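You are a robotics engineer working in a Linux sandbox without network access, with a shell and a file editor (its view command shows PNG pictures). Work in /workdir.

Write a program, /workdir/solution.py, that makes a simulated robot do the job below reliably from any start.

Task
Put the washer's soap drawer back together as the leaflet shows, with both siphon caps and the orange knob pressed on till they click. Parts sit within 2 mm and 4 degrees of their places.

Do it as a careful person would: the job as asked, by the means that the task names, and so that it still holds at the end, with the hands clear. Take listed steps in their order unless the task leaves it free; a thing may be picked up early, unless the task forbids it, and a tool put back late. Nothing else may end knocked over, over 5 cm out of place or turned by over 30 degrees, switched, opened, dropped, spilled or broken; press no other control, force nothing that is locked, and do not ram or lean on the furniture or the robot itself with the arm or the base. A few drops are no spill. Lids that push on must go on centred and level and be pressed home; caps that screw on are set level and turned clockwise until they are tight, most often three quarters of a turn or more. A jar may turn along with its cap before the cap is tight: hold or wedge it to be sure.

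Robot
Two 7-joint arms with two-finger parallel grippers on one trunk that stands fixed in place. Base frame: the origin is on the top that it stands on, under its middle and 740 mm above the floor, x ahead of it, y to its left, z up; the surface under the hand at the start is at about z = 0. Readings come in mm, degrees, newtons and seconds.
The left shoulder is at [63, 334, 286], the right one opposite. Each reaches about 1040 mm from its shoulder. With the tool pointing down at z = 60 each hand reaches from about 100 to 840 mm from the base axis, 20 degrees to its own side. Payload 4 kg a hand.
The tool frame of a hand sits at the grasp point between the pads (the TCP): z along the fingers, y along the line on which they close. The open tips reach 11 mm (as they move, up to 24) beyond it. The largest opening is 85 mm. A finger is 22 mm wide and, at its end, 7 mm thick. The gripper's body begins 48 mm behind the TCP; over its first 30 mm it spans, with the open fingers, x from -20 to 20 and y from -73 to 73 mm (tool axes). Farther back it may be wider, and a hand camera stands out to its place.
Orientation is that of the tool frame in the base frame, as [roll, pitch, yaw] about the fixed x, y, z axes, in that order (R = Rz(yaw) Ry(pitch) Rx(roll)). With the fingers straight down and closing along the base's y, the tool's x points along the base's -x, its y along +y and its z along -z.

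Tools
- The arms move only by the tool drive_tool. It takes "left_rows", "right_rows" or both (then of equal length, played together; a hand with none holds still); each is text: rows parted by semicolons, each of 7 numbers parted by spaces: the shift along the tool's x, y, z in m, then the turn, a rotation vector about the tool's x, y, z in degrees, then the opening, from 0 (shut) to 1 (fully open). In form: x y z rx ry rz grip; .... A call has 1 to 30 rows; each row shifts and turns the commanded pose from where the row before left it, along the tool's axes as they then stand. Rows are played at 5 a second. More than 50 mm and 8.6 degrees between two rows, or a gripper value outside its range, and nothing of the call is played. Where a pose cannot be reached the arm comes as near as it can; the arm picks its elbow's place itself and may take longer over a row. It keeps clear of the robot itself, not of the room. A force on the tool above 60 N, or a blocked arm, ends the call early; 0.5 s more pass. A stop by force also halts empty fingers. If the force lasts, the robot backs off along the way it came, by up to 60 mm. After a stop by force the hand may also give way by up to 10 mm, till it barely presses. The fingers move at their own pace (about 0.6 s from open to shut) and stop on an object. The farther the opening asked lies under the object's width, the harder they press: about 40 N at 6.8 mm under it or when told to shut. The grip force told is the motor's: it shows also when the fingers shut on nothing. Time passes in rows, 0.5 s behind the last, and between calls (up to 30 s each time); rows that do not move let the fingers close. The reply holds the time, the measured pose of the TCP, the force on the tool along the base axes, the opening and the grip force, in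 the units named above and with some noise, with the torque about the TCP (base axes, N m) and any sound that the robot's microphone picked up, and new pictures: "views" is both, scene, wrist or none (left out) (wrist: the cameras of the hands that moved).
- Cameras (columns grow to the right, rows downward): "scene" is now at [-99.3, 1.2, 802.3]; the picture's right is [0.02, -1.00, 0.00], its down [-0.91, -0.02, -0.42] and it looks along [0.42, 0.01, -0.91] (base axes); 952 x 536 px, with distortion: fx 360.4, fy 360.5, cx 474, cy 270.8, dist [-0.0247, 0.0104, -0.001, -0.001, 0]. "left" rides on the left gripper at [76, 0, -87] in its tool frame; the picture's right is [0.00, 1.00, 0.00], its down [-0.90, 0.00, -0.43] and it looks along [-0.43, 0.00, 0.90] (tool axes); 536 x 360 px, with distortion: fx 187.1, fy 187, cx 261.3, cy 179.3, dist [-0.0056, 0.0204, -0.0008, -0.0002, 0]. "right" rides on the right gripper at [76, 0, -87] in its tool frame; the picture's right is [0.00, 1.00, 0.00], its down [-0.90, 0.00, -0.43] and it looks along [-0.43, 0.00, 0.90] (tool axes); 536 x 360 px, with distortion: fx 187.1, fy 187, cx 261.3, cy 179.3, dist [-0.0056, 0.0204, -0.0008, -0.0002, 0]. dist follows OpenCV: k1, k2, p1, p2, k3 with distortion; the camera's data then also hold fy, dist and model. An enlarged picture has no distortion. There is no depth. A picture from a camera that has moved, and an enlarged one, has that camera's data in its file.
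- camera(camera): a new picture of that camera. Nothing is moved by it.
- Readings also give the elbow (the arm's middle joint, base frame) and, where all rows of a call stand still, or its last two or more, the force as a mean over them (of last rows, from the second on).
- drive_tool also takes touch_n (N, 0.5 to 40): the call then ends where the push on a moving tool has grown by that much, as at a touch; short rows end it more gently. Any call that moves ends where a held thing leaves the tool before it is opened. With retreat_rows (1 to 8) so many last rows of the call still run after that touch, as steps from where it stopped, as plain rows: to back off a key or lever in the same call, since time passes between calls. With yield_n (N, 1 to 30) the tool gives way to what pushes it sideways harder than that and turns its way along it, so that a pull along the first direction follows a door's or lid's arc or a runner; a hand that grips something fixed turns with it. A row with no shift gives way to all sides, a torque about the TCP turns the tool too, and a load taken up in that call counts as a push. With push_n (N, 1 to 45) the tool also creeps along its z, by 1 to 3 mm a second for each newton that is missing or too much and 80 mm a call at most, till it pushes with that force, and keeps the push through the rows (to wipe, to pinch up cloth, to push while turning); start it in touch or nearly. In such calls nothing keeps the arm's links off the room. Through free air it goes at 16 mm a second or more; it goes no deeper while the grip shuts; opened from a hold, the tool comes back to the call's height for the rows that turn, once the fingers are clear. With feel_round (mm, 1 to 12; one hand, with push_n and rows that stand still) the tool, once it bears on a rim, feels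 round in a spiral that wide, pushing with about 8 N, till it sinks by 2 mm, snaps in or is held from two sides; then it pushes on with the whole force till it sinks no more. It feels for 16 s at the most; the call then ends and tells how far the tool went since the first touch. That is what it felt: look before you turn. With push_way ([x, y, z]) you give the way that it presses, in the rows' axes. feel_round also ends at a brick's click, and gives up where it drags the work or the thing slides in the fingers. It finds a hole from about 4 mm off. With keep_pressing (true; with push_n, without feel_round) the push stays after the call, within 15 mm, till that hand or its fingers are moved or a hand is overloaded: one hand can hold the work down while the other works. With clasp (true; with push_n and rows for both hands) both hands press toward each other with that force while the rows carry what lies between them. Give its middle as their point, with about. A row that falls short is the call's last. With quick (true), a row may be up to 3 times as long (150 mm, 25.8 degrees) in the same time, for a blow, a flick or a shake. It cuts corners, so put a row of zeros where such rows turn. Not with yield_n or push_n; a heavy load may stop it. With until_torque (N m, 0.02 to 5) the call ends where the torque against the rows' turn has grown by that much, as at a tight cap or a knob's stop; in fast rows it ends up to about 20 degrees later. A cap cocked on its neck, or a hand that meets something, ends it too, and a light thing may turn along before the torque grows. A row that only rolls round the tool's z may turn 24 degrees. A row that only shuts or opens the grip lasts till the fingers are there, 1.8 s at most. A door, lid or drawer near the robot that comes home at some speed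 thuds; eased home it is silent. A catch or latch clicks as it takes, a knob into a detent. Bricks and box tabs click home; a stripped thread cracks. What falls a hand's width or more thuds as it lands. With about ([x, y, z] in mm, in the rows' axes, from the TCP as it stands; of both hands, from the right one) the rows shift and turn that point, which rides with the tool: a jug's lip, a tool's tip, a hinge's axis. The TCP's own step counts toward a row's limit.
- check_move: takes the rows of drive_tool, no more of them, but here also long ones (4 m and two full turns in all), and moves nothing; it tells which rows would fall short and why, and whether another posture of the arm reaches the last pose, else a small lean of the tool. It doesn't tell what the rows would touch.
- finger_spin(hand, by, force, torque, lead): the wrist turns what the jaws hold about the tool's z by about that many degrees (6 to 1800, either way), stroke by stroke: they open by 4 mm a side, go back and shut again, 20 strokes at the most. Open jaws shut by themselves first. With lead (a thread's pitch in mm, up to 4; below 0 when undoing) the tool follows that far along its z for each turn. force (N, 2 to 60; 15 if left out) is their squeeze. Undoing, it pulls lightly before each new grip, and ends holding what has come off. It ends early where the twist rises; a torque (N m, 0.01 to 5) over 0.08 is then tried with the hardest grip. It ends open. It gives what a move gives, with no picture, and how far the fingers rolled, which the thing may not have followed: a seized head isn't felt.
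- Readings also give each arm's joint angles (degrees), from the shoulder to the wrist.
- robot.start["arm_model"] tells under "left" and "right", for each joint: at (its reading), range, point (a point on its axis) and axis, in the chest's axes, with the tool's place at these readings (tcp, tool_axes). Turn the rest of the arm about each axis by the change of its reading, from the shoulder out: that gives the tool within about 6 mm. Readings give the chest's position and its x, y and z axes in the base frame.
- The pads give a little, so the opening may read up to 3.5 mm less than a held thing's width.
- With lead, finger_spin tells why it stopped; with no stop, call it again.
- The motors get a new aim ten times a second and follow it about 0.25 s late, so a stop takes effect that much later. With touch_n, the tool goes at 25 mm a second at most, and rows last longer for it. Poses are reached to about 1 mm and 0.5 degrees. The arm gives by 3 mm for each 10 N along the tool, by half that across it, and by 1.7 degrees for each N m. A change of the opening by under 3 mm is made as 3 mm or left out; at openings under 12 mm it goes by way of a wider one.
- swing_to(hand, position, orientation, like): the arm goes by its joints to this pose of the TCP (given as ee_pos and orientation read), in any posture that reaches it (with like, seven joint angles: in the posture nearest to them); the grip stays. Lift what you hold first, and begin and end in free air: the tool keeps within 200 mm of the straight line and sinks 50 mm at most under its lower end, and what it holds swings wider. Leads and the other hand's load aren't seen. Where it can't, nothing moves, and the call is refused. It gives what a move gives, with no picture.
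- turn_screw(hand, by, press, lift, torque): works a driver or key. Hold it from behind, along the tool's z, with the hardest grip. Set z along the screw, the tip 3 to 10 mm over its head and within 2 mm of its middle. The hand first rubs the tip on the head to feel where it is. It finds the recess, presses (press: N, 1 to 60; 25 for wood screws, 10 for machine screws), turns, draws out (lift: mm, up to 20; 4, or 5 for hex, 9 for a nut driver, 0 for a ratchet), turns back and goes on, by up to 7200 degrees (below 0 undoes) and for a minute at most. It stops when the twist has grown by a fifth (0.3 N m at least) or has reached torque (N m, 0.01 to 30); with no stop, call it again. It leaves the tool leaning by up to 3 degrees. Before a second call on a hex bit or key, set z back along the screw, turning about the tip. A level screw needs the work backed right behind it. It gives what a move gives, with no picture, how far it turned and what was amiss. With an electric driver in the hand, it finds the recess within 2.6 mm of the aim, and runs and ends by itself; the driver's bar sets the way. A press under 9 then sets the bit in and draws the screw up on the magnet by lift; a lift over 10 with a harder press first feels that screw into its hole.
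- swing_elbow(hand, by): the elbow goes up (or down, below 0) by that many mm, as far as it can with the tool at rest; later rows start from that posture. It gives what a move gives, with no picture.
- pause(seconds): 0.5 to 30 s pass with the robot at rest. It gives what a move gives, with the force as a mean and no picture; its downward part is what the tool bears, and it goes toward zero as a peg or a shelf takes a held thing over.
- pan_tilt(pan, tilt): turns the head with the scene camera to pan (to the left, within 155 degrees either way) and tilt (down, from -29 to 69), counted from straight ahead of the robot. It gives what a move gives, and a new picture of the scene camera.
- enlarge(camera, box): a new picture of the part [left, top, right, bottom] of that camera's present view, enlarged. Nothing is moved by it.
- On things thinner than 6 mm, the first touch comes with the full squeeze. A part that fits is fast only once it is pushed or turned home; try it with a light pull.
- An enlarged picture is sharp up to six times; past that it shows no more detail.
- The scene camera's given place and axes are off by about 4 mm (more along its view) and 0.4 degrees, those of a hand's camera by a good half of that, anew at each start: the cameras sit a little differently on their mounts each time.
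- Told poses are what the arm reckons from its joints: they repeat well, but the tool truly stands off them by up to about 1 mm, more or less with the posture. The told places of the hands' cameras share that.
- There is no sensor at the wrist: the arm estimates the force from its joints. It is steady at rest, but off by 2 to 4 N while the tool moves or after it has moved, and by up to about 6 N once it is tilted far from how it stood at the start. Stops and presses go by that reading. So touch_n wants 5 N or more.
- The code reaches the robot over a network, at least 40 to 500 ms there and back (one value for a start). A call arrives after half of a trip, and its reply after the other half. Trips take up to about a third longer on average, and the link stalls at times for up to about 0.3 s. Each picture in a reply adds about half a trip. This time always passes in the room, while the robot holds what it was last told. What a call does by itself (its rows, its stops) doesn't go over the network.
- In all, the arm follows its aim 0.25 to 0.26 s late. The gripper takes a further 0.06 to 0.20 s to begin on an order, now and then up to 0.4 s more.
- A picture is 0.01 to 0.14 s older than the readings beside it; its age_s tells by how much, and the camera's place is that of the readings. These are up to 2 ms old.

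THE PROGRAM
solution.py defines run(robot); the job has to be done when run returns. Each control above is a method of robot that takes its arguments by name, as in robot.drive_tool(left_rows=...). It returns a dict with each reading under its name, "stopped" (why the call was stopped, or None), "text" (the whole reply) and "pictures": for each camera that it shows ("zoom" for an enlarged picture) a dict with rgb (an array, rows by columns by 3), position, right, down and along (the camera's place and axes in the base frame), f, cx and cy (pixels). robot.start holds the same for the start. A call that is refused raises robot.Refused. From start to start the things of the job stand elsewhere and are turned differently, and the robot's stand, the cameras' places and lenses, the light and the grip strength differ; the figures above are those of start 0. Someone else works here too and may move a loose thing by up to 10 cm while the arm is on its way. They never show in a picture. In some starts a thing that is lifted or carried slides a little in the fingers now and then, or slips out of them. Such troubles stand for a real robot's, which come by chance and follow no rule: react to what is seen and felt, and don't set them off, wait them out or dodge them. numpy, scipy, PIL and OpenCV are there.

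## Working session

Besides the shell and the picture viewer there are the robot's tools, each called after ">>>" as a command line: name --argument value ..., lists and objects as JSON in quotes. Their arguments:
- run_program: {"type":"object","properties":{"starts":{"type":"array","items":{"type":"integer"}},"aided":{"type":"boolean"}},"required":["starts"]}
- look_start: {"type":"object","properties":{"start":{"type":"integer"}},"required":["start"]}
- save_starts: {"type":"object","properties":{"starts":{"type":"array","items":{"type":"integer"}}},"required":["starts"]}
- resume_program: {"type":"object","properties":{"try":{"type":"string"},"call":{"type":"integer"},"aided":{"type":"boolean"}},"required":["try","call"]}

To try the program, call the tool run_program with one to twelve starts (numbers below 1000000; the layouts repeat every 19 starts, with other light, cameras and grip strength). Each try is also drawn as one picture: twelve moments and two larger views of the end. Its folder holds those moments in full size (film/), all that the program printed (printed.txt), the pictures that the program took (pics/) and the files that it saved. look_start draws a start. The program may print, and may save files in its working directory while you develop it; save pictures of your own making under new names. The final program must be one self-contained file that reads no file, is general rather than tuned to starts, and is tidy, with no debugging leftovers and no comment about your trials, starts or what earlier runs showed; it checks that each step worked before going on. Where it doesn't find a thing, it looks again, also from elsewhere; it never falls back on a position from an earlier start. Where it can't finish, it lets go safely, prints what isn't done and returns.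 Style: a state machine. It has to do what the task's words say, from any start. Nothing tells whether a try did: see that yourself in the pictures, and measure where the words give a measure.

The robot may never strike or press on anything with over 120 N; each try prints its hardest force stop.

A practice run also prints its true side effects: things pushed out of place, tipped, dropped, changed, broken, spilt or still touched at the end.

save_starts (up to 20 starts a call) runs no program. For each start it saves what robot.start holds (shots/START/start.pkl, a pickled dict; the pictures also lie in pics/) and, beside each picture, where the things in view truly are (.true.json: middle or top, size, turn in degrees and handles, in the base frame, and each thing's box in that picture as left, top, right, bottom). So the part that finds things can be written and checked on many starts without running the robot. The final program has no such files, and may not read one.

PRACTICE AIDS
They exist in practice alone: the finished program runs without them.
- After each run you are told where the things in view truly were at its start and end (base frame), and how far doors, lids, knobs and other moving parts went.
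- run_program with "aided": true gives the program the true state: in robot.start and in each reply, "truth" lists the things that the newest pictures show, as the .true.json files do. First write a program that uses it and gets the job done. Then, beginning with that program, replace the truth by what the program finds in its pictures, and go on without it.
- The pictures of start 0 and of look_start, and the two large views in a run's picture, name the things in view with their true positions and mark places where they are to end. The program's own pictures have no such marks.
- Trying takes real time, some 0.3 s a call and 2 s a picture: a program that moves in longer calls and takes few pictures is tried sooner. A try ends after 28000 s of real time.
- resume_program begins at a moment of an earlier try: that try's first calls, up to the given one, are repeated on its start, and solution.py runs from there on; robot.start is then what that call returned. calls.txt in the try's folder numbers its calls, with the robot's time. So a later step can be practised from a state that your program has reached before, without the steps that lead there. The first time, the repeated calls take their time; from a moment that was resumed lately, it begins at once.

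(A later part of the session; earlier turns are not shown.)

```bash
cd /workdir && cat src/p6_search.py src/p8_bench.py
```

```text
# ---------------------------------------------------------- finding things

def ramp(value, start, end):
    return np.clip((value - start) / (end - start), 0, 1)


def colour_map(picture, colour, white):
    """How much each pixel looks like a colour, from 0 to 1; `white` is the tub's colour."""
    rgb = picture.blurred(0.7) / np.float32(white)
    hue, saturation, value = cv2.split(cv2.cvtColor(rgb, cv2.COLOR_RGB2HSV))
    bands = {"blue": (195, 235, 0.3), "yellow": (45, 66, 0.42), "orange": (10, 38, 0.58),
             "green": (90, 146, 0.36), "mat": (135, 195, 0.13)}
    if colour in bands:
        low, high, least = bands[colour]
        return (ramp(np.minimum(hue - low, high - hue), -3, 3) * ramp(saturation, least - 0.04, least + 0.04)
                * ramp(value, 0.06, 0.14))
    red, green, blue = cv2.split(rgb / np.maximum(value, 0.01)[..., None])
    warmest = np.clip(0.10 + 0.4 * (1 - value), 0.10, 0.24) if colour == "white" else 0.12
    return (ramp(red - blue, warmest + 0.03, warmest - 0.03) * ramp(green - red, 0.2, 0.12)
            * ramp(saturation, 0.34, 0.26) * ramp(value, 0.14, 0.24))


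def paint(picture, solids, size=None, gain=1.0, origin=0.0):
    """The pixels that these solids cover, in the picture or in a scaled cut of it."""
    mask = np.zeros(size or (picture.height, picture.width), np.uint8)
    ahead = (solids.corners - picture.eye) @ picture.T[:3, 2] > 20
    for pixels, seen in zip((picture.project(solids.corners) - origin) * gain, ahead):
        if seen.sum() > 2:
            cv2.fillConvexPoly(mask, cv2.convexHull(np.rint(pixels[seen] * 8).astype(np.int32)), 1, shift=3)
    return mask


def grown(mask, pixels):
    return cv2.dilate(mask, cv2.getStructuringElement(cv2.MORPH_ELLIPSE, (2 * pixels + 1,) * 2))


def find_board(picture):
    """The tub's rough pose from the board's green mat, or None."""
    step = 4.0
    x, y = np.meshgrid(np.arange(0, 760, step), np.arange(-640, 640, step), indexing="ij")
    pixels = picture.project(np.stack([x, y, np.full_like(x, BOARD_TOP)], -1))
    white = np.percentile(picture.rgb.reshape(-1, 3), 97, axis=0)
    mat = (sample(colour_map(picture, "mat", white), pixels) > 0.5) & picture.holds(pixels)
    labels, count = ndimage.label(ndimage.binary_opening(mat, iterations=2))
    sizes = np.bincount(labels.ravel(), minlength=3)[1:]
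    patches = np.isin(labels, 1 + np.flatnonzero(sizes * step ** 2 > 4000))
    if not patches.any():
        return None
    centre, sides, angle = cv2.minAreaRect(np.c_[x[patches], y[patches]].astype(np.float32))
    if abs(max(sides) - 711) > 50 or abs(min(sides) - 271) > 50:
        return None
    yaw = (angle + (90 if sides[0] > sides[1] else 0) + 90) % 180 - 90
    return shift(*centre) @ turn(Z, yaw) @ shift(10)


class Search:
    """Looks for the outline of a part among the patches of its colour in one picture.

    `unsure` marks pixels that tell nothing, and `settle` sets a pose down on
    whatever lies under it.
    """

    def __init__(self, picture, part, likeness, unsure, settle):
        self.picture, self.part, self.settle = picture, part, settle
        self.field = np.where(unsure, 0, 2 * likeness - 1).astype(np.float32)
        self.length = float(np.linalg.norm(part.shape.high - part.shape.low))

    def guesses(self):
        """The poses that match best, best first."""
        matches = [match for pixel, box in self._patches() for match in self._match(pixel, box)]
        return self.part.distinct([T for score, T in sorted(matches, key=lambda m: -m[0]) if score > 0.25])[:6]

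    def _patches(self):
        mask = cv2.morphologyEx((self.field > 0).astype(np.uint8), cv2.MORPH_OPEN, np.ones((2, 2), np.uint8))
        _, _, stats, centres = cv2.connectedComponentsWithStats(mask)
        sides = np.sort(self.part.shape.high - self.part.shape.low)
        for index in 1 + np.argsort(-stats[1:, 4])[:5]:
            scale = self.picture.scale(self.picture.on_level(centres[index], 20)[0])
            if stats[index, 4] > 0.2 * sides[0] * sides[2] * scale ** 2:
                yield centres[index], stats[index, :4]

    def _placed(self, turned, pixel):
        """The part, turned so, with its middle on this pixel's ray."""
        middle, height = apply(turned, self.part.shape.middle), 20
        for _ in range(2):
            T = self.settle(self.part.shape, shift(*(self.picture.on_level(pixel, height)[0] - middle)) @ turned)
            height = apply(T, self.part.shape.middle)[2]
        return T

    def _template(self, T, gain):
        """Weights that favour the colour inside the outline and none just outside it."""
        solids = self.part.shape.solids.moved(T)
        pixels = self.picture.project(solids.corners.reshape(-1, 3))
        origin = pixels.min(0) - 4 / gain
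        width, height = np.minimum((pixels.max(0) - origin) * gain + 5, 300).astype(int)
        inside = paint(self.picture, solids, (height, width), gain, origin)
        ring = grown(inside, 3) - inside
        return (0.5 * inside / max(inside.sum(), 1) - 0.5 * ring / max(ring.sum(), 1)).astype(np.float32), origin

    def _cut(self, origin, size, gain):
        blurred = cv2.GaussianBlur(self.field, (0, 0), max(0.4 / gain, 0.3))
        return cv2.warpAffine(blurred, np.c_[np.eye(2), -origin] * gain, tuple(int(s) for s in size))

    def _gain(self, point):
        """The scale at which the part is about 90 pixels long, or 45 if it is small."""
        return (45 if self.part.round else 90) / (self.length * self.picture.scale(point))

    def _match(self, pixel, box):
        gain = self._gain(self.picture.on_level(pixel, 20)[0])
        origin = box[:2] - 70 / gain
        cut = self._cut(origin, box[2:] * gain + 140, gain)
        for rest in self.part.rests:
            upright_round = self.part.round and rest[2, 2] > 0.9
            for yaw in (0,) if upright_round else np.arange(0, 180, 15) if self.part.round else np.arange(0, 360, 7.5):
                turned = turn(Z, yaw) @ rest
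                template, corner = self._template(self._placed(turned, pixel), gain)
                if np.all(np.array(template.shape) <= cut.shape):
                    _, score, _, at = cv2.minMaxLoc(cv2.matchTemplate(cut, template, cv2.TM_CCORR))
                    yield score, self._placed(turned, pixel + origin + np.array(at) / gain - corner)

    def agreement(self, T):
        """How well the part's outline at this pose agrees with its colour, up to 1."""
        gain = 1.5 * self._gain(apply(T, self.part.shape.middle))
        template, origin = self._template(T, gain)
        return float(np.sum(template * self._cut(origin, template.shape[::-1], gain)))


class Clues:
    """What one picture tells of a part in an unknown pose: its colour, and edges that nothing else explains.

    `known` lists the other things as (shape, pose), and `solids` is all that may hide the part.
    """

    BINS = 8

    def __init__(self, picture, field, known, solids, spot):
        self.picture, scale = picture, picture.scale(spot)
        self.field = cv2.blur(grown(field, max(1, round(scale))), (int(3 * scale) + 1,) * 2)
        rows, columns = np.mgrid[1:picture.height + 3:3, 1:picture.width + 3:3]
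        ground = picture.on_level(np.c_[columns.ravel(), rows.ravel()], 0)
        self.heights = (solids.blocked(ground, picture.eye) * picture.eye[2]).reshape(rows.shape)

        explained = np.zeros(field.shape, np.uint8)
        for shape, T in known:
            points, tangents = shape.outline(apply(invert(T), picture.eye))
            shown = ~solids.hide(apply(T, points), picture.eye, -0.6)
            ends = [picture.project(apply(T, points + s * 0.5 * shape.spacing * tangents)[shown]) for s in SIDES]
            cv2.polylines(explained, np.rint(np.stack(ends, 1).clip(-1e4, 1e4)).astype(np.int32), False, 1, int(2.5 * scale) + 1)
        slopes = np.stack([cv2.Sobel(picture.blurred(1.0), cv2.CV_32F, *order) for order in ((1, 0), (0, 1))])
        dx, dy = np.take_along_axis(slopes, np.hypot(*slopes).argmax(2)[None, ..., None], 3)[..., 0]
        edges = (cv2.Canny(dx.astype(np.int16), dy.astype(np.int16), 14, 28, L2gradient=True) > 0) & (explained == 0)
        bearing = np.arctan2(dx, -dy) * self.BINS / np.pi
        others = [~edges | (np.abs((bearing - i + self.BINS / 2) % self.BINS - self.BINS / 2) > 1) for i in range(self.BINS)]
        self.distances = np.stack([cv2.distanceTransform(o.astype(np.uint8), cv2.DIST_L2, 3) for o in others]) / scale

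    def rate(self, points, tangents, faces, reach):
        """A score for each row of edge points: for colour under them, and for an edge within `reach`."""
        picture = self.picture
        pixels = picture.project(points)
        along = picture.project(points + tangents) - pixels
        inside = picture.holds(pixels)
        u, v = np.moveaxis(np.rint(pixels * inside[..., None]).astype(int), -1, 0)
        shown = inside & (points[..., 2] > self.heights[v // 3, u // 3] - 3)
        facing = np.max([np.einsum("...i,...i", face, picture.eye - points) for face in faces], 0) > 0
        bins = np.rint(np.arctan2(along[..., 1], along[..., 0]) * self.BINS / np.pi).astype(int) % self.BINS
        edge = 1 / (1 + (self.distances[bins, v, u] / reach) ** 2) - 0.3
        return np.mean(shown * (self.field[v, u] + 2 * facing * edge), -1)


def hunt(part, clues, spot, seeds):
    """Poses of a part that may lie anyhow near a spot, the likeliest first.

    Many random poses compete, and each is improved by trying turns about its own edge points.
    """
    shape, random = part.shape, np.random.default_rng()
    chosen = slice(None, None, len(shape.points) // 70)
    local = np.stack([a[chosen] for a in (shape.points, shape.tangents, shape.faces_a, shape.faces_b)])
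    levers = np.sqrt(np.sum(part.size ** 2) - part.size ** 2) / 3

    def rate(R, t, reach):
        points, tangents, *faces = (local[:, None] @ R.swapaxes(1, 2)).astype(np.float32)
        return sum(c.rate(points + t[:, None], tangents, faces, reach) for c in clues)

    R = Rotation.random(24000, random_state=random).as_matrix()
    t = spot + random.normal(size=(len(R), 3)) * random.uniform(0.2, 1, (len(R), 1)) * (20 + part.size.max() / 6) - R @ shape.middle
    kept = np.argsort(-np.concatenate([rate(R[i:i + 3000], t[i:i + 3000], 7) for i in range(0, len(R), 3000)]))[:640]
    R, t = np.vstack([R[kept], *[T[None, :3, :3] for T in seeds]]), np.vstack([t[kept], *[T[:3, 3] for T in seeds]])
    for reach, survivors in ((6, 320), (4.5, 160), (3.5, 80), (2.5, 60), (1.8, 40), (1.2, 40)):
        for _ in range(8):
            count = len(R)
            sizes = reach * np.exp(random.uniform(-2, 1, (count, 8, 1))) * (np.arange(8) > 0)[:, None]
            turns = random.normal(size=(count, 8, 3)) * (random.random((count, 8, 3)) < 0.6) * sizes / levers
            shifts = random.normal(size=(count, 8, 3)) * (random.random((count, 8, 3)) < 0.4) * sizes
            pivots = random.choice(local[0], (count, 8))[..., None]
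            tried_R = R[:, None] @ Rotation.from_rotvec(turns.reshape(-1, 3)).as_matrix().reshape(count, 8, 3, 3)
            tried_t = t[:, None] + (R[:, None] @ (pivots + shifts[..., None]) - tried_R @ pivots)[..., 0]
            scores = rate(tried_R.reshape(-1, 3, 3), tried_t.reshape(-1, 3), reach).reshape(count, 8)
            R, t = (a[np.arange(count), scores.argmax(1)] for a in (tried_R, tried_t))
        order = np.argsort(-scores.max(1))
        axes = R[..., 2] if part.round else np.c_[R[..., 0], R[..., 2]]
        kinds = np.rint(np.c_[(t + R @ shape.middle) / 12, 2.5 * axes])[order]
        kept = order[np.sort(np.unique(kinds, axis=0, return_index=True)[1])[:survivors]]
        R, t = R[kept], t[kept]
    return part.distinct([pose(*both) for both in zip(t, R)])


# ------------------------------------------------------- what the robot knows

def best(fits):
    return max(fits, key=lambda fit: fit.support)


class Bench:
    """The cameras, the tub, the parts, and all that stands in the arms' way."""

    HEAD_TILT = 62

    def __init__(self, robot):
        self.robot = robot
        self.arms = [Arm(robot, name) for name in ("left", "right")]
        self.parts = leaflet_parts()
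        self.head = Picture(robot.start["pictures"]["scene"])
        self.tub = self.leaflet = None
        self.mounts, self.white = {}, {}

    def other(self, arm):
        return self.arms[arm is self.arms[0]]

    def seat(self, part):
        return self.tub @ part.seat

    # -- solids

    def furniture(self):
        solids = MAST + BOOM
        if self.tub is not None:
            solids += (TABLE + AIRER + STATION.solids).moved(self.tub)
        return solids if self.leaflet is None else solids + LEAFLET.solids.moved(self.leaflet)

    def things(self, *but):
        """The furniture and the parts that lie about or sit in the tub."""
        skipped = (*but, *(arm.load for arm in self.arms))
        return sum((part.solids() for part in self.parts if part not in skipped), self.furniture())

    def obstacles(self, arm, parked=False):
        """All that is in an arm's way, with the other arm as it stands or once it is parked."""
        other = self.other(arm)
        if parked:
            return self.things() + other.solids(other.rest)
        load = other.load.shape.solids.moved(other.T @ other.held) if other.load else NOTHING
        return self.things() + other.solids() + load

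    def screens(self, part):
        """What may hide a part from a camera, beside the robot itself."""
        station = Solids.of(TUB_BODIES + CLEATS + RACKS).moved(self.tub)
        return sum((other.solids() for other in self.parts if other is not part), station)

    def ground(self, points):
        """The height of the table, the board or the tub's floor under these points."""
        x, y, _ = apply(invert(self.tub), points).T
        return self.tub[2, 3] + np.select([(abs(x) < 107) & (abs(y) < 82), (abs(x + 10) < 140) & (abs(y) < 360)], [TUB_FLOOR, BOARD_TOP])

    def clearance(self, shape, T):
        """How far a shape keeps above the ground."""
        points = apply(T, shape.points)
        return np.min(points[:, 2] - self.ground(points))

    def settle(self, shape, T):
        """The pose with the shape set down on the ground."""
        return raised(T, self.ground(apply(T, shape.middle)) - apply(T, shape.corners)[:, 2].min())

    def on_table(self, points):
        local = apply(invert(self.tub), points)[..., :2]
        return np.all((local > TABLE.low[0, :2]) & (local < TABLE.high[0, :2]), -1)

    # -- pictures

    def turn_head(self, pan=0, tilt=HEAD_TILT):
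        reply = self.robot.pan_tilt(pan=pan, tilt=tilt)
        self.head = self._picture(reply["pictures"]["scene"], "scene")
        return self.head

    def _picture(self, data, camera):
        cover = MAST + self.arms[0].solids() + self.arms[1].solids()
        return Picture(data, self.mounts.get(camera), cover, camera)

    def close_up(self, arm, points, margin=12.0):
        """An enlarged picture of these points, by a hand's camera or (with no arm) the head's."""
        camera = arm.name if arm else "scene"
        view, told = (arm.view, arm.T @ arm.camera) if arm else (self.head, self.head.told)
        T = told @ self.mounts.get(camera, np.eye(4))
        points = np.reshape(points, (-1, 3))
        pixels = view.project(points, T)
        frame = np.array([view.width, view.height])
        border = margin * view.focal[0] / max((points.mean(0) - T[:3, 3]) @ T[:3, 2], 50)
        size = frame * np.clip(np.max((np.ptp(pixels, axis=0) + 2 * border) / frame), 1 / 6, 1)
        corner = np.clip((pixels.min(0) + pixels.max(0) - size) / 2, 0, frame - size)
        box = [int(round(v)) for v in (*corner, *(corner + size))]
        return self._picture(self.robot.enlarge(camera=camera, box=box)["pictures"]["zoom"], camera)

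    def overview(self, arm=None):
        """A picture of the board and the table round it."""
        return self.close_up(arm, apply(self.tub, [(x, y, 0) for x in (-260, 200) for y in (-440, 440)]), 0)

    def learn_white(self, picture):
        floor = np.array([[(x, y, TUB_FLOOR) for x in range(-80, 90, 8)] for y in range(-64, 70, 8)], float)
        colours = sample(picture.blurred(1.0), picture.project(apply(self.tub, floor)))
        self.white[picture.camera] = np.percentile(colours.reshape(-1, 3), 75, axis=0)

    # -- finding

    def find_leaflet(self, picture):
        guesses = [self.tub @ shift(160, y, 2.5) @ turn(Y, 30) for y in range(-120, 121, 40)]
        tub = TUB.solids.moved(self.tub)
        self.leaflet = best(Fit(LEAFLET, T, [picture], (12, 25, 0.1, 0.1, 0.1, 2.5), 35, tub) for T in guesses).T

    def _unsure(self, part, picture):
        """Pixels that can't show the part, or that may have its colour for another reason."""
        pale = ("white", "grey")
        alike = pale if part.colour in pale else (part.colour,)
        solids = sum((p.solids() for p in self.parts if p is not part and p.colour in alike),
                     picture.cover + LEAFLET.solids.moved(self.leaflet))
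        if part.colour in pale:
            solids += TUB.solids.moved(self.tub)
        rows, columns = np.mgrid[:picture.height:4, :picture.width:4]
        beyond = ~self.on_table(picture.on_level(np.c_[columns.ravel(), rows.ravel()], 0)).reshape(rows.shape)
        beyond = beyond.repeat(4, 0).repeat(4, 1)[:picture.height, :picture.width]
        return (grown(paint(picture, solids), 2) > 0) | beyond

    def clues(self, part, picture, spot):
        likeness = colour_map(picture, part.colour, self.white[picture.camera])
        field = np.where(self._unsure(part, picture), np.minimum(2 * likeness - 1, 0), 2 * likeness - 1).astype(np.float32)
        known = [(p.shape, p.T) for p in self.parts if p is not part and p.T is not None] + [(STATION, self.tub)]
        return Clues(picture, field, known, self.screens(part) + picture.cover, spot)

    def find(self, part, picture):
        """The poses at which this picture may show the part, the likeliest first."""
        likeness = colour_map(picture, part.colour, self.white[picture.camera])
        search = Search(picture, part, likeness, self._unsure(part, picture), self.settle)
        screens = self.screens(part)

        def rated(T):
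            fit = Fit(part.shape, T, [picture], (4, 4, 0.3, 4, 4, 6), 8, screens)
            return min(fit.support, fit.count / 40) + search.agreement(fit.T) + 0.1 * fit.T[2, 2] * (part.shape is not CAP), fit.T

        options = sorted(map(rated, search.guesses()), key=lambda option: -option[0])
        random = np.random.default_rng(0)
        for attempt in range(24):
            if not options or options[0][0] > 1.6:
                break
            T = options[attempt % 3 % len(options)][1]
            shaken = about(apply(T, part.shape.middle), twist(random.normal(size=6) * (4, 4, 0, 6, 6, 3))) @ T
            options = sorted(options + [rated(self.settle(part.shape, shaken))], key=lambda option: -option[0])
        self.scores = [round(o[0], 2) for o in options[:6]]
        return part.distinct([T for score, T in options if score > max(1.0, options[0][0] - 0.3)])

    def look_round(self):
        """Finds the leaflet and all loose parts anew in the head's picture, the large ones first."""
        picture = self.overview()
        self.find_leaflet(picture)
        loose = {part: part.T for part in self.parts if not part.placed}
        for part in loose:
            part.T = None
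        for part in sorted(loose, key=lambda part: -part.area):
            part.guesses = self.find(part, picture)
            part.T = part.guesses[0] if part.guesses else loose[part]
        return picture

    def spots(self, part, picture, earlier=None):
        """Where a picture shows the part's colour though no other thing has it, or though it didn't earlier."""
        fresh = ~self._unsure(part, picture)
        if earlier:
            fresh |= np.abs(picture.blurred(1.5) - earlier.blurred(1.5)).max(2) > 14
        mask = fresh & (colour_map(picture, part.colour, self.white[picture.camera]) > 0.5)
        _, _, stats, centres = cv2.connectedComponentsWithStats(ndimage.binary_opening(mask, np.ones((3, 3))).astype(np.uint8))
        places = picture.on_level(centres, 30)
        return [places[i] for i in 1 + np.argsort(-stats[1:, 4])[:3]
                if stats[i, 4] > 0.03 * part.area * picture.scale(places[i]) ** 2 and self.on_table(places[i])]

    # -- measuring

    def measure(self, part, guesses, pictures):
        """The best fit to these pictures, of the guesses and of their look-alikes."""
        screens = self.screens(part)

        def fitted(T, spread, reach):
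            return Fit(part.shape, T, pictures, spread, reach, screens, drift=1.0)

        fit = best(fitted(T, (5, 5, 5, 6, 6, 5), 10) for T in guesses)
        random = np.random.default_rng(0)
        for _ in range(8):
            if fit.support < 0.65:
                shaken = about(apply(fit.T, part.shape.middle), twist(random.normal(size=6) * 5)) @ fit.T
                fit = best([fit, fitted(shaken, (5, 5, 5, 6, 6, 5), 10)])
        rivals = [fitted(T, (1.5, 1.5, 1.5, 2, 2, 2), 3) for T in part.look_alikes(fit.T)]
        self.scores = [round(rival.evidence) for rival in rivals]
        return max(rivals, key=lambda rival: rival.evidence)

    def note(self, part, T):
        """Takes a measured pose as the part's, set on the ground if it is about to touch it."""
        clearance = self.clearance(part.shape, T)
        part.T = part.canonical(raised(T, -clearance) if abs(clearance) < 2.5 else T)

    def sits(self, part, T):
        """Whether the part, at this pose, is in its place; a cap or the knob may still want pressing."""
        local = invert(self.seat(part)) @ part.canonical(T)
        rise = np.clip(local[2, 3], -2, part.travel - 4 if part.round else 0)
        off, angle = part.apart(raised(local, -rise), np.eye(4))
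        return off < 2.5 and angle < (8 if part.round else 3.5)

    def anchor(self, pictures, part):
        """Corrects the pose of pictures from one viewpoint by the tub in the first of them."""
        screens = sum((p.solids() for p in self.parts if p.placed or p is part), NOTHING)
        fit = Fit(TUB, self.tub, pictures[:1], (1.5, 1.5, 1.5, 0.4, 0.4, 0.4), 4, screens)
        if fit.support < 0.4 or fit.count < 100:
            return []
        for picture in pictures:
            picture.remount(invert(picture.told) @ self.tub @ invert(fit.T) @ picture.T)
        return pictures
```

```bash
cd /workdir && cat src/p7_arm.py src/p9_plan.py
```

```text
# ------------------------------------------------------------------- the arms

class Setback(Exception):
    """A step did not work as planned; the job decides how to go on."""


def link(a, b, half, taper=0.0):
    """A link of a finger, between two pins given as (y, z)."""
    a, b = np.r_[0, a], np.r_[0, b]
    z = unit(b - a)
    return Block((-half, half), (-6.3, 6.3), (-4.5, np.linalg.norm(b - a) + 4.5), top=(taper, 0),
                 T=pose(a, np.stack([X, np.cross(z, X), z], 1)))


@functools.lru_cache(maxsize=None)
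def gripper(opening):
    """The hand at this opening, in its tool frame."""
    h, t = opening / 2, tip_reach(opening)
    bodies = [Block((-20, 20), (-42, 42), (-80, -48), top=(0, 22)), Block((-20, 20), (-42, 42), (-90, -80)),
              Block((-58, -30), (-15, 15), (-110, -80)), Block((20, 102), (-18, 18), (-120, -90)),
              Block((0, 78), (-47, 47), (-190, -142)),
              Round((0, 0), (46, 46), (-310, -142)), Round((0, 0), (38, 38), (-142, -90))]
    crank = np.array([np.interp(opening, (0, 30, 60, 85), v) for v in ((56, 61, 63, 63), (-64, -72, -80, -89))])
    for s in SIDES:
        root, inner, outer, elbow, drive = np.array([(13, -80), (h + 7.5, t - 44.5), (h + 26, t - 51), crank, (35, -81)]) * (s, 1)
        bodies += [Block((-11, 11), (s * h, s * (h + 7)), (t - 37.5, t)),
                   Block((-8, 8), (s * (h + 7), s * (h + 13)), (t - 40, t - 6)),
                   link(root, inner, 19.5, 5), link(inner, outer, 14), link(elbow, outer, 14), link(drive, elbow, 14)]
    return Shape(bodies, spacing=4.0)


def thinned(points, cell):
    """One of the points from each cube of this size."""
    return points[np.unique(np.floor(points / cell), axis=0, return_index=True)[1]]


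def rod(a, b, radius):
    z = unit(b - a)
    x = unit(np.cross(z, np.eye(3)[np.argmin(np.abs(z))]))
    body = Round((0, 0), (radius, radius), (-0.8 * radius, np.linalg.norm(b - a) + 0.8 * radius))
    return Solids.of([body]).moved(pose(a, np.stack([x, np.cross(z, x), z], 1)))


def zyz(R):
    """Both sets of z-y-z angles for each rotation matrix."""
    first = np.degrees(np.stack([np.arctan2(R[:, 1, 2], R[:, 0, 2]), np.arccos(np.clip(R[:, 2, 2], -1, 1)),
                                 np.arctan2(R[:, 2, 1], -R[:, 2, 0])], 1))
    return first, first * (1, -1, 1) + (180, 0, 180)


class Chain:
    """Kinematics of a seven-joint arm with a ball shoulder and a ball wrist."""

    SWIVELS = np.radians(np.arange(-75, 76, 15))
    LINK_RADII = np.array([58, 52, 52, 52, 52, 58, 52, 50, 50, 50])

    def __init__(self, model, chest):
        points, axes = np.array(model["point"], float), unit(model["axis"])
        tool = pose(model["tcp"], np.array(model["tool_axes"]).T)
        for i in reversed(range(7)):
            back = shift(*points[i]) @ turn(axes[i], -model["at"][i]) @ shift(*-points[i])
            points[i + 1:], axes[i + 1:], tool = apply(back, points[i + 1:]), axes[i + 1:] @ back[:3, :3].T, back @ tool
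        self.points, self.axes = points + chest, np.round(axes)
        self.tool = pose(tool[:3, 3] + chest, np.round(tool[:3, :3]))
        self.limits = np.array(model["range"], float)
        self.shoulder = np.r_[self.points[0, :2], self.points[1, 2]]
        self.upper, self.fore, self.hand = np.diff(np.r_[self.points[[1, 3, 5], 2], self.tool[2, 3]])

    def forward(self, postures):
        """The tool's poses, and the centres of balls that fill the links, for rows of joint angles."""
        postures = np.atleast_2d(postures)
        G, joints = np.tile(np.eye(4), (len(postures), 1, 1)), []
        for point, axis, angles in zip(self.points, self.axes, postures.T):
            joints.append(G[:, :3, :3] @ point + G[:, :3, 3])
            link = np.tile(np.eye(4), (len(postures), 1, 1))
            link[:, :3, :3] = Rotation.from_rotvec(np.outer(angles, axis), degrees=True).as_matrix()
            link[:, :3, 3] = point - link[:, :3, :3] @ point
            G = G @ link
        balls = np.concatenate([np.linspace(joints[1], joints[3], 6), np.linspace(joints[3], joints[5], 5)[1:]])
        return G @ self.tool, balls.swapaxes(0, 1)

    def inverse(self, T):
        """Joint angles for a tool pose, for each swivel of the elbow, and their room to the limits."""
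        line = T[:3, 3] - self.hand * T[:3, 2] - self.shoulder
        span, u = np.linalg.norm(line), unit(line)
        bend = np.arccos(np.clip((span ** 2 - self.upper ** 2 - self.fore ** 2) / (2 * self.upper * self.fore), -1, 1))
        up = unit(Z - u * u[2])
        along = np.clip((span ** 2 + self.upper ** 2 - self.fore ** 2) / (2 * span * self.upper), -1, 1)
        out = np.outer(np.cos(self.SWIVELS), up) + np.outer(np.sin(self.SWIVELS), np.cross(u, up))
        z = along * u + np.sqrt(1 - along ** 2) * out
        x = np.sqrt(1 - along ** 2) * u - along * out
        shoulder = np.stack([x, np.cross(z, x), z], 2)
        wrist = (shoulder @ spin(Y * np.degrees(bend))).swapaxes(1, 2) @ T[:3, :3] @ self.tool[:3, :3].T
        elbow = np.full((len(z), 1), np.degrees(bend))
        postures = np.vstack([np.hstack([a, elbow, b]) for a in zyz(shoulder) for b in zyz(wrist)])
        postures = (postures * self.axes.sum(1) + 180) % 360 - 180
        room = np.minimum(postures - self.limits[:, 0], self.limits[:, 1] - postures) * (0.3, 1, 0.3, 1.5, 0.3, 1, 0.4)
        return postures, np.minimum(room.min(1), postures[:, 3] - 15)

    def refine(self, posture, T):
        """Corrects a posture from `inverse` for the small sideways offsets of the links."""
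        for _ in range(3):
            tools = self.forward(posture + np.vstack([np.zeros(7), np.eye(7)]) / 10)[0]
            misses = np.c_[tools[:, :3, 3] - T[:3, 3], 5 * spin_vector(tools[:, :3, :3] @ T[:3, :3].T)]
            posture = posture - np.linalg.lstsq(10 * (misses[1:] - misses[0]).T, misses[0], rcond=None)[0]
        return posture


class Arm:
    """One arm: its readings, its camera and its moves.

    `held` is the pose of its `load` in the tool frame. `whim` blurs the costs of
    its postures, so that a step that failed is tried in another way.
    """

    REST = {"left": (-35, 0, 0, 80, 0, 100, 0), "right": (0, 0, 0, 80, 0, 100, 0)}

    def __init__(self, robot, name):
        self.robot, self.name = robot, name
        self.chain = Chain(robot.start["arm_model"][name], np.array(robot.start["chest position"]))
        self.rest = np.array(self.REST[name], float)
        self.load, self.held, self.clicked = None, None, False
        self.whim, self.random = 0.0, np.random.default_rng(0)
        self.read(robot.start)
        self.asked = 85.0
        self.view = Picture(robot.start["pictures"][name])
        self.camera = invert(self.T) @ self.view.told

    def read(self, reply):
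        self.T = pose(reply[self.name + "_ee_pos"],
                      Rotation.from_euler("xyz", reply[self.name + "_orientation"], degrees=True).as_matrix())
        self.joints = np.array(reply[self.name + "_joint angles"], float)
        self.opening = reply[self.name + "_width"]
        heard = reply["text"].partition("heard:")[2].partition("\n")[0]
        self.clicked |= "snap" in heard or "click" in heard
        if self.load and self.opening < self.asked + 0.8:
            self.load.lose(self.T @ self.held)
            self.load = None
            raise Setback("it slipped out of the fingers")
        if self.load and "left the tool" in str(reply["stopped"]):
            self.fingers(self.asked)
        return reply

    def stands_at(self, posture):
        tools, balls = self.chain.forward([self.joints, posture])
        return np.abs(balls[0] - balls[1]).max() < 10 and max(distance(*tools)) < 3

    def shape(self):
        return gripper(round(max(self.opening, 0)))

    def pedestal(self):
        return rod(self.chain.shoulder * (1, 1, 0), self.chain.shoulder, 66)

    def solids(self, joints=None):
        """The whole arm as it stands, or in another posture."""
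        tools, balls = self.chain.forward(self.joints if joints is None else joints)
        tool = self.T if joints is None else tools[0]
        return (self.shape().solids.moved(tool) + self.pedestal()
                + rod(balls[0, 0], balls[0, 5], 55) + rod(balls[0, 5], balls[0, -1], 50))

    def outline(self):
        """Points on the hand and on what it holds, in the tool frame."""
        points = self.shape().points
        if self.load:
            points = np.vstack([points, apply(self.held, self.load.shape.points)])
        return thinned(points, 14)

    # -- planning

    def link_room(self, postures, obstacles):
        """How far the links keep from the obstacles in each posture."""
        balls = self.chain.forward(postures)[1][:, 1:]
        gaps = obstacles.gaps(balls.reshape(-1, 3), 120).reshape(len(balls), -1)
        return (gaps - Chain.LINK_RADII[1:]).min(1)

    def hand_room(self, postures, points, obstacles):
        """How far the hand keeps from the obstacles and from its own upper arm in each posture."""
        tools, balls = self.chain.forward(postures)
        placed = points @ tools[:, :3, :3].swapaxes(1, 2) + tools[:, None, :3, 3]
        gaps = (obstacles + self.pedestal()).gaps(placed.reshape(-1, 3), 40).reshape(len(tools), -1)
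        own = np.linalg.norm(placed[:, ::3, None] - balls[:, None, :6], axis=3) - Chain.LINK_RADII[:6]
        return np.minimum(gaps.min(1), own.min((1, 2)))

    def posture(self, poses, obstacles, start=None):
        """Cost and joint angles of the best posture for the first pose that can drive on through the others."""
        postures, room = self.chain.inverse(poses[0])
        paths = [postures]
        for T in poses[1:]:
            following, more = self.chain.inverse(T)
            room = np.where(np.abs(following - paths[-1]).max(1) < 60, np.minimum(room, more), -1)
            paths.append(following)
        swivel = np.tile(np.abs(Chain.SWIVELS), 4)
        travel = np.abs(postures - (self.joints if start is None else start))
        costs = travel.max(1) / 120 + travel.sum(1) / 600 + swivel + 6 / np.maximum(room, 0.1) + 3 * (postures[:, 5] < 0)
        valid = np.flatnonzero(room > 3)
        if not len(valid):
            return np.inf, None
        clear = self.link_room(np.vstack([p[valid] for p in paths]), obstacles).reshape(len(paths), -1).min(0)
        costs = np.where(clear > 18, costs[valid] + 30 / np.maximum(clear, 1), np.inf)
        best = np.argmin(costs)
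        if not np.isfinite(costs[best]):
            return np.inf, None
        return costs[best] + self.whim * self.random.random(), self.chain.refine(postures[valid[best]], poses[0])

    def route(self, goal, obstacles, detour=0, attempts=400):
        """Postures that lead to the goal by straight, clear joint moves, or None. Each `detour` gives others."""
        points = self.outline()
        ends = np.array([self.joints, goal])
        at_ends = self.hand_room(ends, points, obstacles)
        if at_ends[1] < 3:
            return None
        links, hand = min(15, self.link_room(ends, obstacles).min() - 3), min(22, at_ends.min() - 2)

        def clear(a, b):
            between = np.linspace(a, b, int(np.abs(b - a).max() / 2) + 2)
            return all(self.link_room(part, obstacles).min() > links and self.hand_room(part, points, obstacles).min() > hand
                       for part in (between[2::5], between) if len(part))

        if not detour and clear(*ends):
            return [goal]
        random = np.random.default_rng(detour)
        from_start, from_goal = [], []
        for attempt in range(attempts):
            centre = (ends.mean(0), ends[0], ends[1], (ends.mean(0) + self.rest) / 2)[attempt % 4]
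            via = np.clip(centre + random.normal(size=7) * (6 + 4 * detour + attempt / 10), *(self.chain.limits + (8, -8)).T)
            if self.link_room(via, obstacles)[0] < 25 or self.hand_room(via, points, obstacles)[0] < 35:
                continue
            first, last = clear(ends[0], via), clear(via, goal)
            if first and last:
                return [via, goal]
            if first or last:
                for other in (from_goal if first else from_start)[-2:] if attempt > 60 else ():
                    if clear(via, other):
                        return [via, other, goal] if first else [other, via, goal]
                (from_start if first else from_goal).append(via)
        return None

    # -- moving

    def swing(self, goal, obstacles):
        """Goes to a posture through free air; where the robot refuses a route, it tries others."""
        for attempt in range(3):
            if self.stands_at(goal):
                return
            route = self.route(goal, obstacles, attempt)
            if route is None:
                break
            if all(self._swing_straight(posture) for posture in route):
                return
        raise Setback(f"the {self.name} arm finds no clear way")

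    def _swing_straight(self, goal):
        """Swings the joints evenly, in halves if the move is wide or is refused. Tells whether it got there."""
        tools = self.chain.forward(np.linspace(self.joints, goal, 21))[0]
        places, heights = tools[:, :3, 3], tools[:, 2, 3]
        bow = np.linalg.norm(places - np.linspace(places[0], places[-1], 21), axis=1).max()
        turning = sum(distance(a, b)[1] for a, b in zip(tools, tools[1:]))
        if bow < 140 and turning < 110 and heights.min() > min(heights[0], heights[-1]) - 30:
            try:
                reply = self.robot.swing_to(hand=self.name, position=places[-1].tolist(),
                                            orientation=roll_pitch_yaw(tools[-1]), like=goal.tolist())
            except self.robot.Refused:
                if np.abs(goal - self.joints).max() < 15:
                    return False
            else:
                if self.read(reply)["stopped"]:
                    raise Setback(f"a swing was stopped: {reply['stopped']}")
                return True
        return self._swing_straight((self.joints + goal) / 2) and self._swing_straight(goal)

    def play(self, rows, **options):
        """Plays rows of shift (mm) and turn at the opening last asked for."""
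        for first in range(0, len(rows), 30):
            text = "; ".join(" ".join(f"{v:.6f}" for v in (*np.divide(row[:3], 1000), *row[3:], self.asked / 85))
                             for row in rows[first:first + 30])
            reply = self.read(self.robot.drive_tool(**{self.name + "_rows": text}, **options))
            if reply["stopped"]:
                break
        return reply

    def drive(self, goal, step=12.0, **options):
        """Goes straight to a pose, `step` mm a row. Tells whether nothing stopped it."""
        length, angle = distance(self.T, goal)
        count = int(max(length / step, angle / 4)) + 1
        poses = [blend(self.T, goal, i / count) for i in range(count + 1)]
        steps = [invert(a) @ b for a, b in zip(poses, poses[1:])]
        return not self.play([np.r_[S[:3, 3], spin_vector(S[:3, :3])] for S in steps], **options)["stopped"]

    def trim(self, goal, probes, tolerance=0.5):
        """Nudges the tool till these points of the tool frame lie, seen from above, as they do at the goal."""
        for _ in range(8):
            misses = apply(self.T, probes) - apply(goal, probes)
            if np.linalg.norm(misses * (1, 1, 0.3), axis=1).max() < tolerance and distance(self.T, goal)[1] < 0.6:
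                break
            self.drive(blend(self.T, goal, 0.8) if distance(self.T, goal)[0] < 1.5 else goal, 4)
            tolerance *= 1.07

    def fingers(self, opening):
        self.asked = float(opening)
        self.play([np.zeros(6)])

    def press(self, force):
        self.play([np.zeros(6)] * 6, push_n=force)


# ------------------------------------------------------------------- planning

STANDOFF = 75.0
LIFT = 90.0
HOVER = 8.0
SIGHT = unit((-0.3, 0, 0.954))

View = collections.namedtuple("View", "cost arm posture")
Pick = collections.namedtuple("Pick", "cost arm posture grip opening")
Place = collections.namedtuple("Place", "cost arm posture T")
HandOver = collections.namedtuple("HandOver", "cost grip giving taking")


def ranked(options):
    return sorted((o for o in options if o is not None and np.isfinite(o.cost)), key=lambda o: o.cost)


def cheapest(options):
    return next(iter(ranked(options)), None)


def reachable(bench, options):
    """Those of the options, the cheapest first, to whose posture the arm has a clear way."""
    for option in ranked(options):
        obstacles = bench.obstacles(option.arm, parked=not bench.other(option.arm).load)
        if option.arm.route(option.posture, obstacles, attempts=50):
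            yield option


def room(opening, poses, solids):
    """The least gap between the hand, at these poses, and the solids."""
    points = gripper(round(opening)).points
    return solids.gaps(np.vstack([apply(T, points) for T in poses]), 12).min()


def approach(G):
    return [backed(G, length) for length in (0, 8, 20, 40, STANDOFF)]


def slanting(azimuth, zenith):
    """A line of sight that looks down at this angle from plumb, toward this bearing."""
    return spin(Z * azimuth) @ spin(-Y * zenith) @ -Z


def plan_view(bench, arms, points, sights, reach, screens=NOTHING, keep_off=NOTHING):
    """The arm and posture whose camera best sees these points; `sights` come in order of liking."""
    centre, views = points.mean(0), []
    for arm in arms:
        hand = thinned(arm.shape().points, 14)
        obstacles = bench.obstacles(arm, parked=not bench.other(arm).load) + keep_off
        for rank, sight in enumerate(sights):
            eye = centre - sight * reach
            blind = rank / 3 + 6 * screens.hide(points, eye).mean()
            aimed = Rotation.align_vectors([sight], [SIGHT])[0].as_matrix()
            options = []
            for roll in range(0, 360, 30):
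                R = spin(sight * roll) @ aimed
                T = pose(eye - R @ arm.camera[:3, 3], R)
                if obstacles.gaps(apply(T, hand), 40).min() > 25:
                    cost, posture = arm.posture([T], obstacles)
                    options.append(View(cost + blind + angle_between(R[:, 2], -Z) / 60, arm, posture))
            views.append(cheapest(options))
    return next(reachable(bench, views), None)


def plan_place(bench, arm, part, held, grip):
    """The best way for this arm to bring the part, held so, down onto its seat."""
    things, obstacles = bench.things(part), bench.obstacles(arm, parked=True)
    options = []
    for angle in range(0, 360, 30) if part.round else (0,):
        T = bench.seat(part) @ turn(Z, angle)
        G = T @ invert(held)
        gap = room(grip.opening(8), [G], things) if G[2, 2] < -0.7 else 0
        if gap > 1:
            cost, posture = arm.posture([raised(G, part.travel + STANDOFF), G], obstacles, arm.rest)
            options.append(Place(cost + 4 / gap + angle_between(G[:3, 2], -Z) / 30, arm, posture, T))
    return cheapest(options)


@functools.lru_cache(maxsize=None)
def hands_apart(giving, taking):
    """The least gap between two hands while one takes a part from the other."""
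    def gap(grip, slack, other):
        moving, still = gripper(round(grip.opening(slack))), gripper(round(other.width))
        poses = [invert(other.T) @ T for T in approach(grip.T)]
        return min(still.solids.gaps(np.vstack([apply(T, moving.points) for T in poses]), 12).min(),
                   moving.solids.gaps(apply(invert(poses[0]), still.points), 12).min())

    first = gap(taking, 12, giving)
    return first if first < 1 else min(first, gap(giving, 10, taking))


def plan_meeting(bench, giver, giving, taking):
    """Where two hands, leaning toward each other like a V, pass a part with these grips."""
    taker, things = bench.other(giver), bench.things()
    a, b = giving.T[:3, 2], taking.T[:3, 2]
    across = unit(b - a)
    downs = [unit(a + b)] if angle_between(a, b) < 150 else [s * giving.T[:3, i] for s in SIDES for i in (0, 1)]
    side = np.sign(giver.chain.shoulder[1])
    meeting = (giving.T[:3, 3] + taking.T[:3, 3]) / 2
    options = [(abs(yaw) / 45 + abs(tilt) / 30 + abs(lean) / 40 + (y == 0) + z / 200, down, yaw, tilt, lean, y, z)
               for down in downs for yaw in (0, -30, 30, -60, 60) for tilt in (0, -20, 20) for lean in (0, 25, -25)
               for y in (-180, 180, 0) for z in (150, 220)]
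    found = None
    for liking, down, yaw, tilt, lean, y, z in sorted(options, key=lambda option: option[0])[:120]:
        if found and liking + 4 > found.cost:
            break
        wanted = spin(Z * yaw) @ spin(Y * -lean) @ spin(X * tilt)
        R = wanted @ Rotation.align_vectors([side * Y, -Z], [across, down], [10, 1])[0].as_matrix()
        T = pose(apply(bench.tub, (0, y, z)) - R @ meeting, R)
        G, H = T @ giving.T, T @ taking.T
        if min(room(giving.width, [G], things), room(taking.width, [H], things)) < 12:
            continue
        cost, first = giver.posture([G, backed(G, STANDOFF)], things + taker.solids(taker.rest), giver.rest)
        if first is not None:
            more, second = taker.posture([backed(H, STANDOFF), H], things + giver.solids(first), taker.rest)
            found = cheapest([found, HandOver(liking + cost + more, taking, first, second)])
    return found


def plan_hand_over(bench, giver, part, giving, places):
    """The best way to pass the part to a placing grip of the other hand; `places` keeps what was planned."""
    taker = bench.other(giver)
    grips = [g for g in part.grips if g.placing and angle_between(g.T[:3, 2], giving.T[:3, 2]) > 55]
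    grips = [(g.cost + 6 / hands_apart(giving, g), g) for g in grips if hands_apart(giving, g) > 2]
    options = []
    for cost, grip in sorted(grips, key=lambda option: option[0])[:8]:
        if (taker, grip) not in places:
            places[taker, grip] = plan_place(bench, taker, part, invert(grip.T), grip)
        meeting = places[taker, grip] and plan_meeting(bench, giver, giving, grip)
        if meeting:
            options.append(meeting._replace(cost=meeting.cost + cost + places[taker, grip].cost))
        if len(options) == 2:
            break
    return cheapest(options)


def clear_picks(bench, part, grips):
    """The clear ways to lift the part with these grips."""
    things, itself, clear = bench.things(part), part.solids(), []
    for grip in grips:
        G = part.T @ grip.entry
        slant = angle_between(G[:3, 2], -Z)
        if slant > 65 or room(grip.span, [backed(G, 1)], things) < 1:
            continue
        choices = []
        for slack in (14, 7, 4):
            opening = grip.opening(grip.span - grip.width + slack)
            gap = room(opening, approach(backed(G, 1)), things)
            if gap > 1 and (grip.span == grip.width or room(opening, approach(G), itself) > 1):
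                choices.append((12 / slack + 4 / min(gap, 6), opening))
        if choices:
            repeats = sum(distance(G, T)[0] < 10 and abs(G[:3, 1] @ T[:3, 1]) > 0.9 for T in part.tried)
            clear.append((min(choices)[0] + grip.cost + slant / 30 + 3 * repeats, grip, min(choices)[1]))
    picks = []
    obstacles = {arm: bench.obstacles(arm, parked=True) for arm in bench.arms}
    for (cost, grip, opening), arm in itertools.product(sorted(clear, key=lambda option: option[0]), bench.arms):
        G = part.T @ grip.entry
        more, posture = arm.posture([backed(G, STANDOFF), G, raised(G, LIFT)], obstacles[arm], arm.rest)
        if posture is not None:
            picks.append(Pick(cost + more, arm, posture, grip, opening))
        if len(picks) == 60:
            break
    return picks


def plan_pick(bench, part):
    """The best pick from which the part can go on to its seat, directly or by the other hand; else any."""
    picks, places, options = clear_picks(bench, part, part.grips), {}, []
    if len(picks) < 10:
        picks += clear_picks(bench, part, filter(None, itertools.islice(rough_grips(part), 4000)))
    for pick in reachable(bench, [pick for pick in picks if pick.grip.placing]):
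        place = plan_place(bench, pick.arm, part, invert(pick.grip.T), pick.grip)
        options += [pick._replace(cost=pick.cost + place.cost)] if place else []
        if len(options) == 4:
            break
    for pick in () if options else itertools.islice(reachable(bench, picks), 30):
        hand_over = plan_hand_over(bench, pick.arm, part, pick.grip, places)
        options += [pick._replace(cost=pick.cost + hand_over.cost)] if hand_over else []
        if len(options) == 3:
            break
    return cheapest(options) or next(reachable(bench, picks), None)


def plan_set_down(bench, arm):
    """A free, level spot in the head's view for what the arm holds, with the fingers from above."""
    part, things, obstacles = arm.load, bench.things(), bench.obstacles(arm)
    tall = things.high[:, 2] > BOARD_TOP + 2
    beside = Solids(things.planes[tall], things.corners[tall])
    spots = apply(bench.tub, [(x, y, 20) for x in range(-240, 101, 20) for y in range(-340, 441, 20)])
    screens = sum((a.solids(a.rest) for a in bench.arms), beside)
    spots = spots[~screens.hide(spots, bench.head.eye, 15)]
    costs = (np.linalg.norm(spots - arm.T[:3, 3], axis=1) / 300 + (bench.ground(spots) < 5) + 2 * ramp(spots[:, 0], 200, 100)
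             - beside.gaps(spots, part.size.max() / 2 + 50) / 20)
    outward = -arm.held[2, :3]
    axis = np.argmax(np.abs(outward))
    lying = pose(R=Rotation.align_vectors([Z], [np.eye(3)[axis] * np.sign(outward[axis])])[0].as_matrix())
    options = []
    for index, angle in itertools.product(np.argsort(costs)[:150], range(0, 360, 30)):
        T = bench.settle(part.shape, shift(*spots[index]) @ turn(Z, angle) @ lying @ shift(*-part.shape.middle))
        G = T @ invert(arm.held)
        around = np.vstack([apply(T, part.shape.corners) + 15 * s * way for s in SIDES for way in (X, Y)])
        if np.ptp(bench.ground(around)) == 0 and (gap := beside.gaps(apply(G, arm.outline()), 30).min()) > 6:
            cost, posture = arm.posture([raised(G, LIFT), G], obstacles)
            options += [Place(cost + costs[index] + 40 / gap, arm, posture, T)] if posture is not None else []
        if len(options) == 40:
            break
    return next(reachable(bench, options), None)
```

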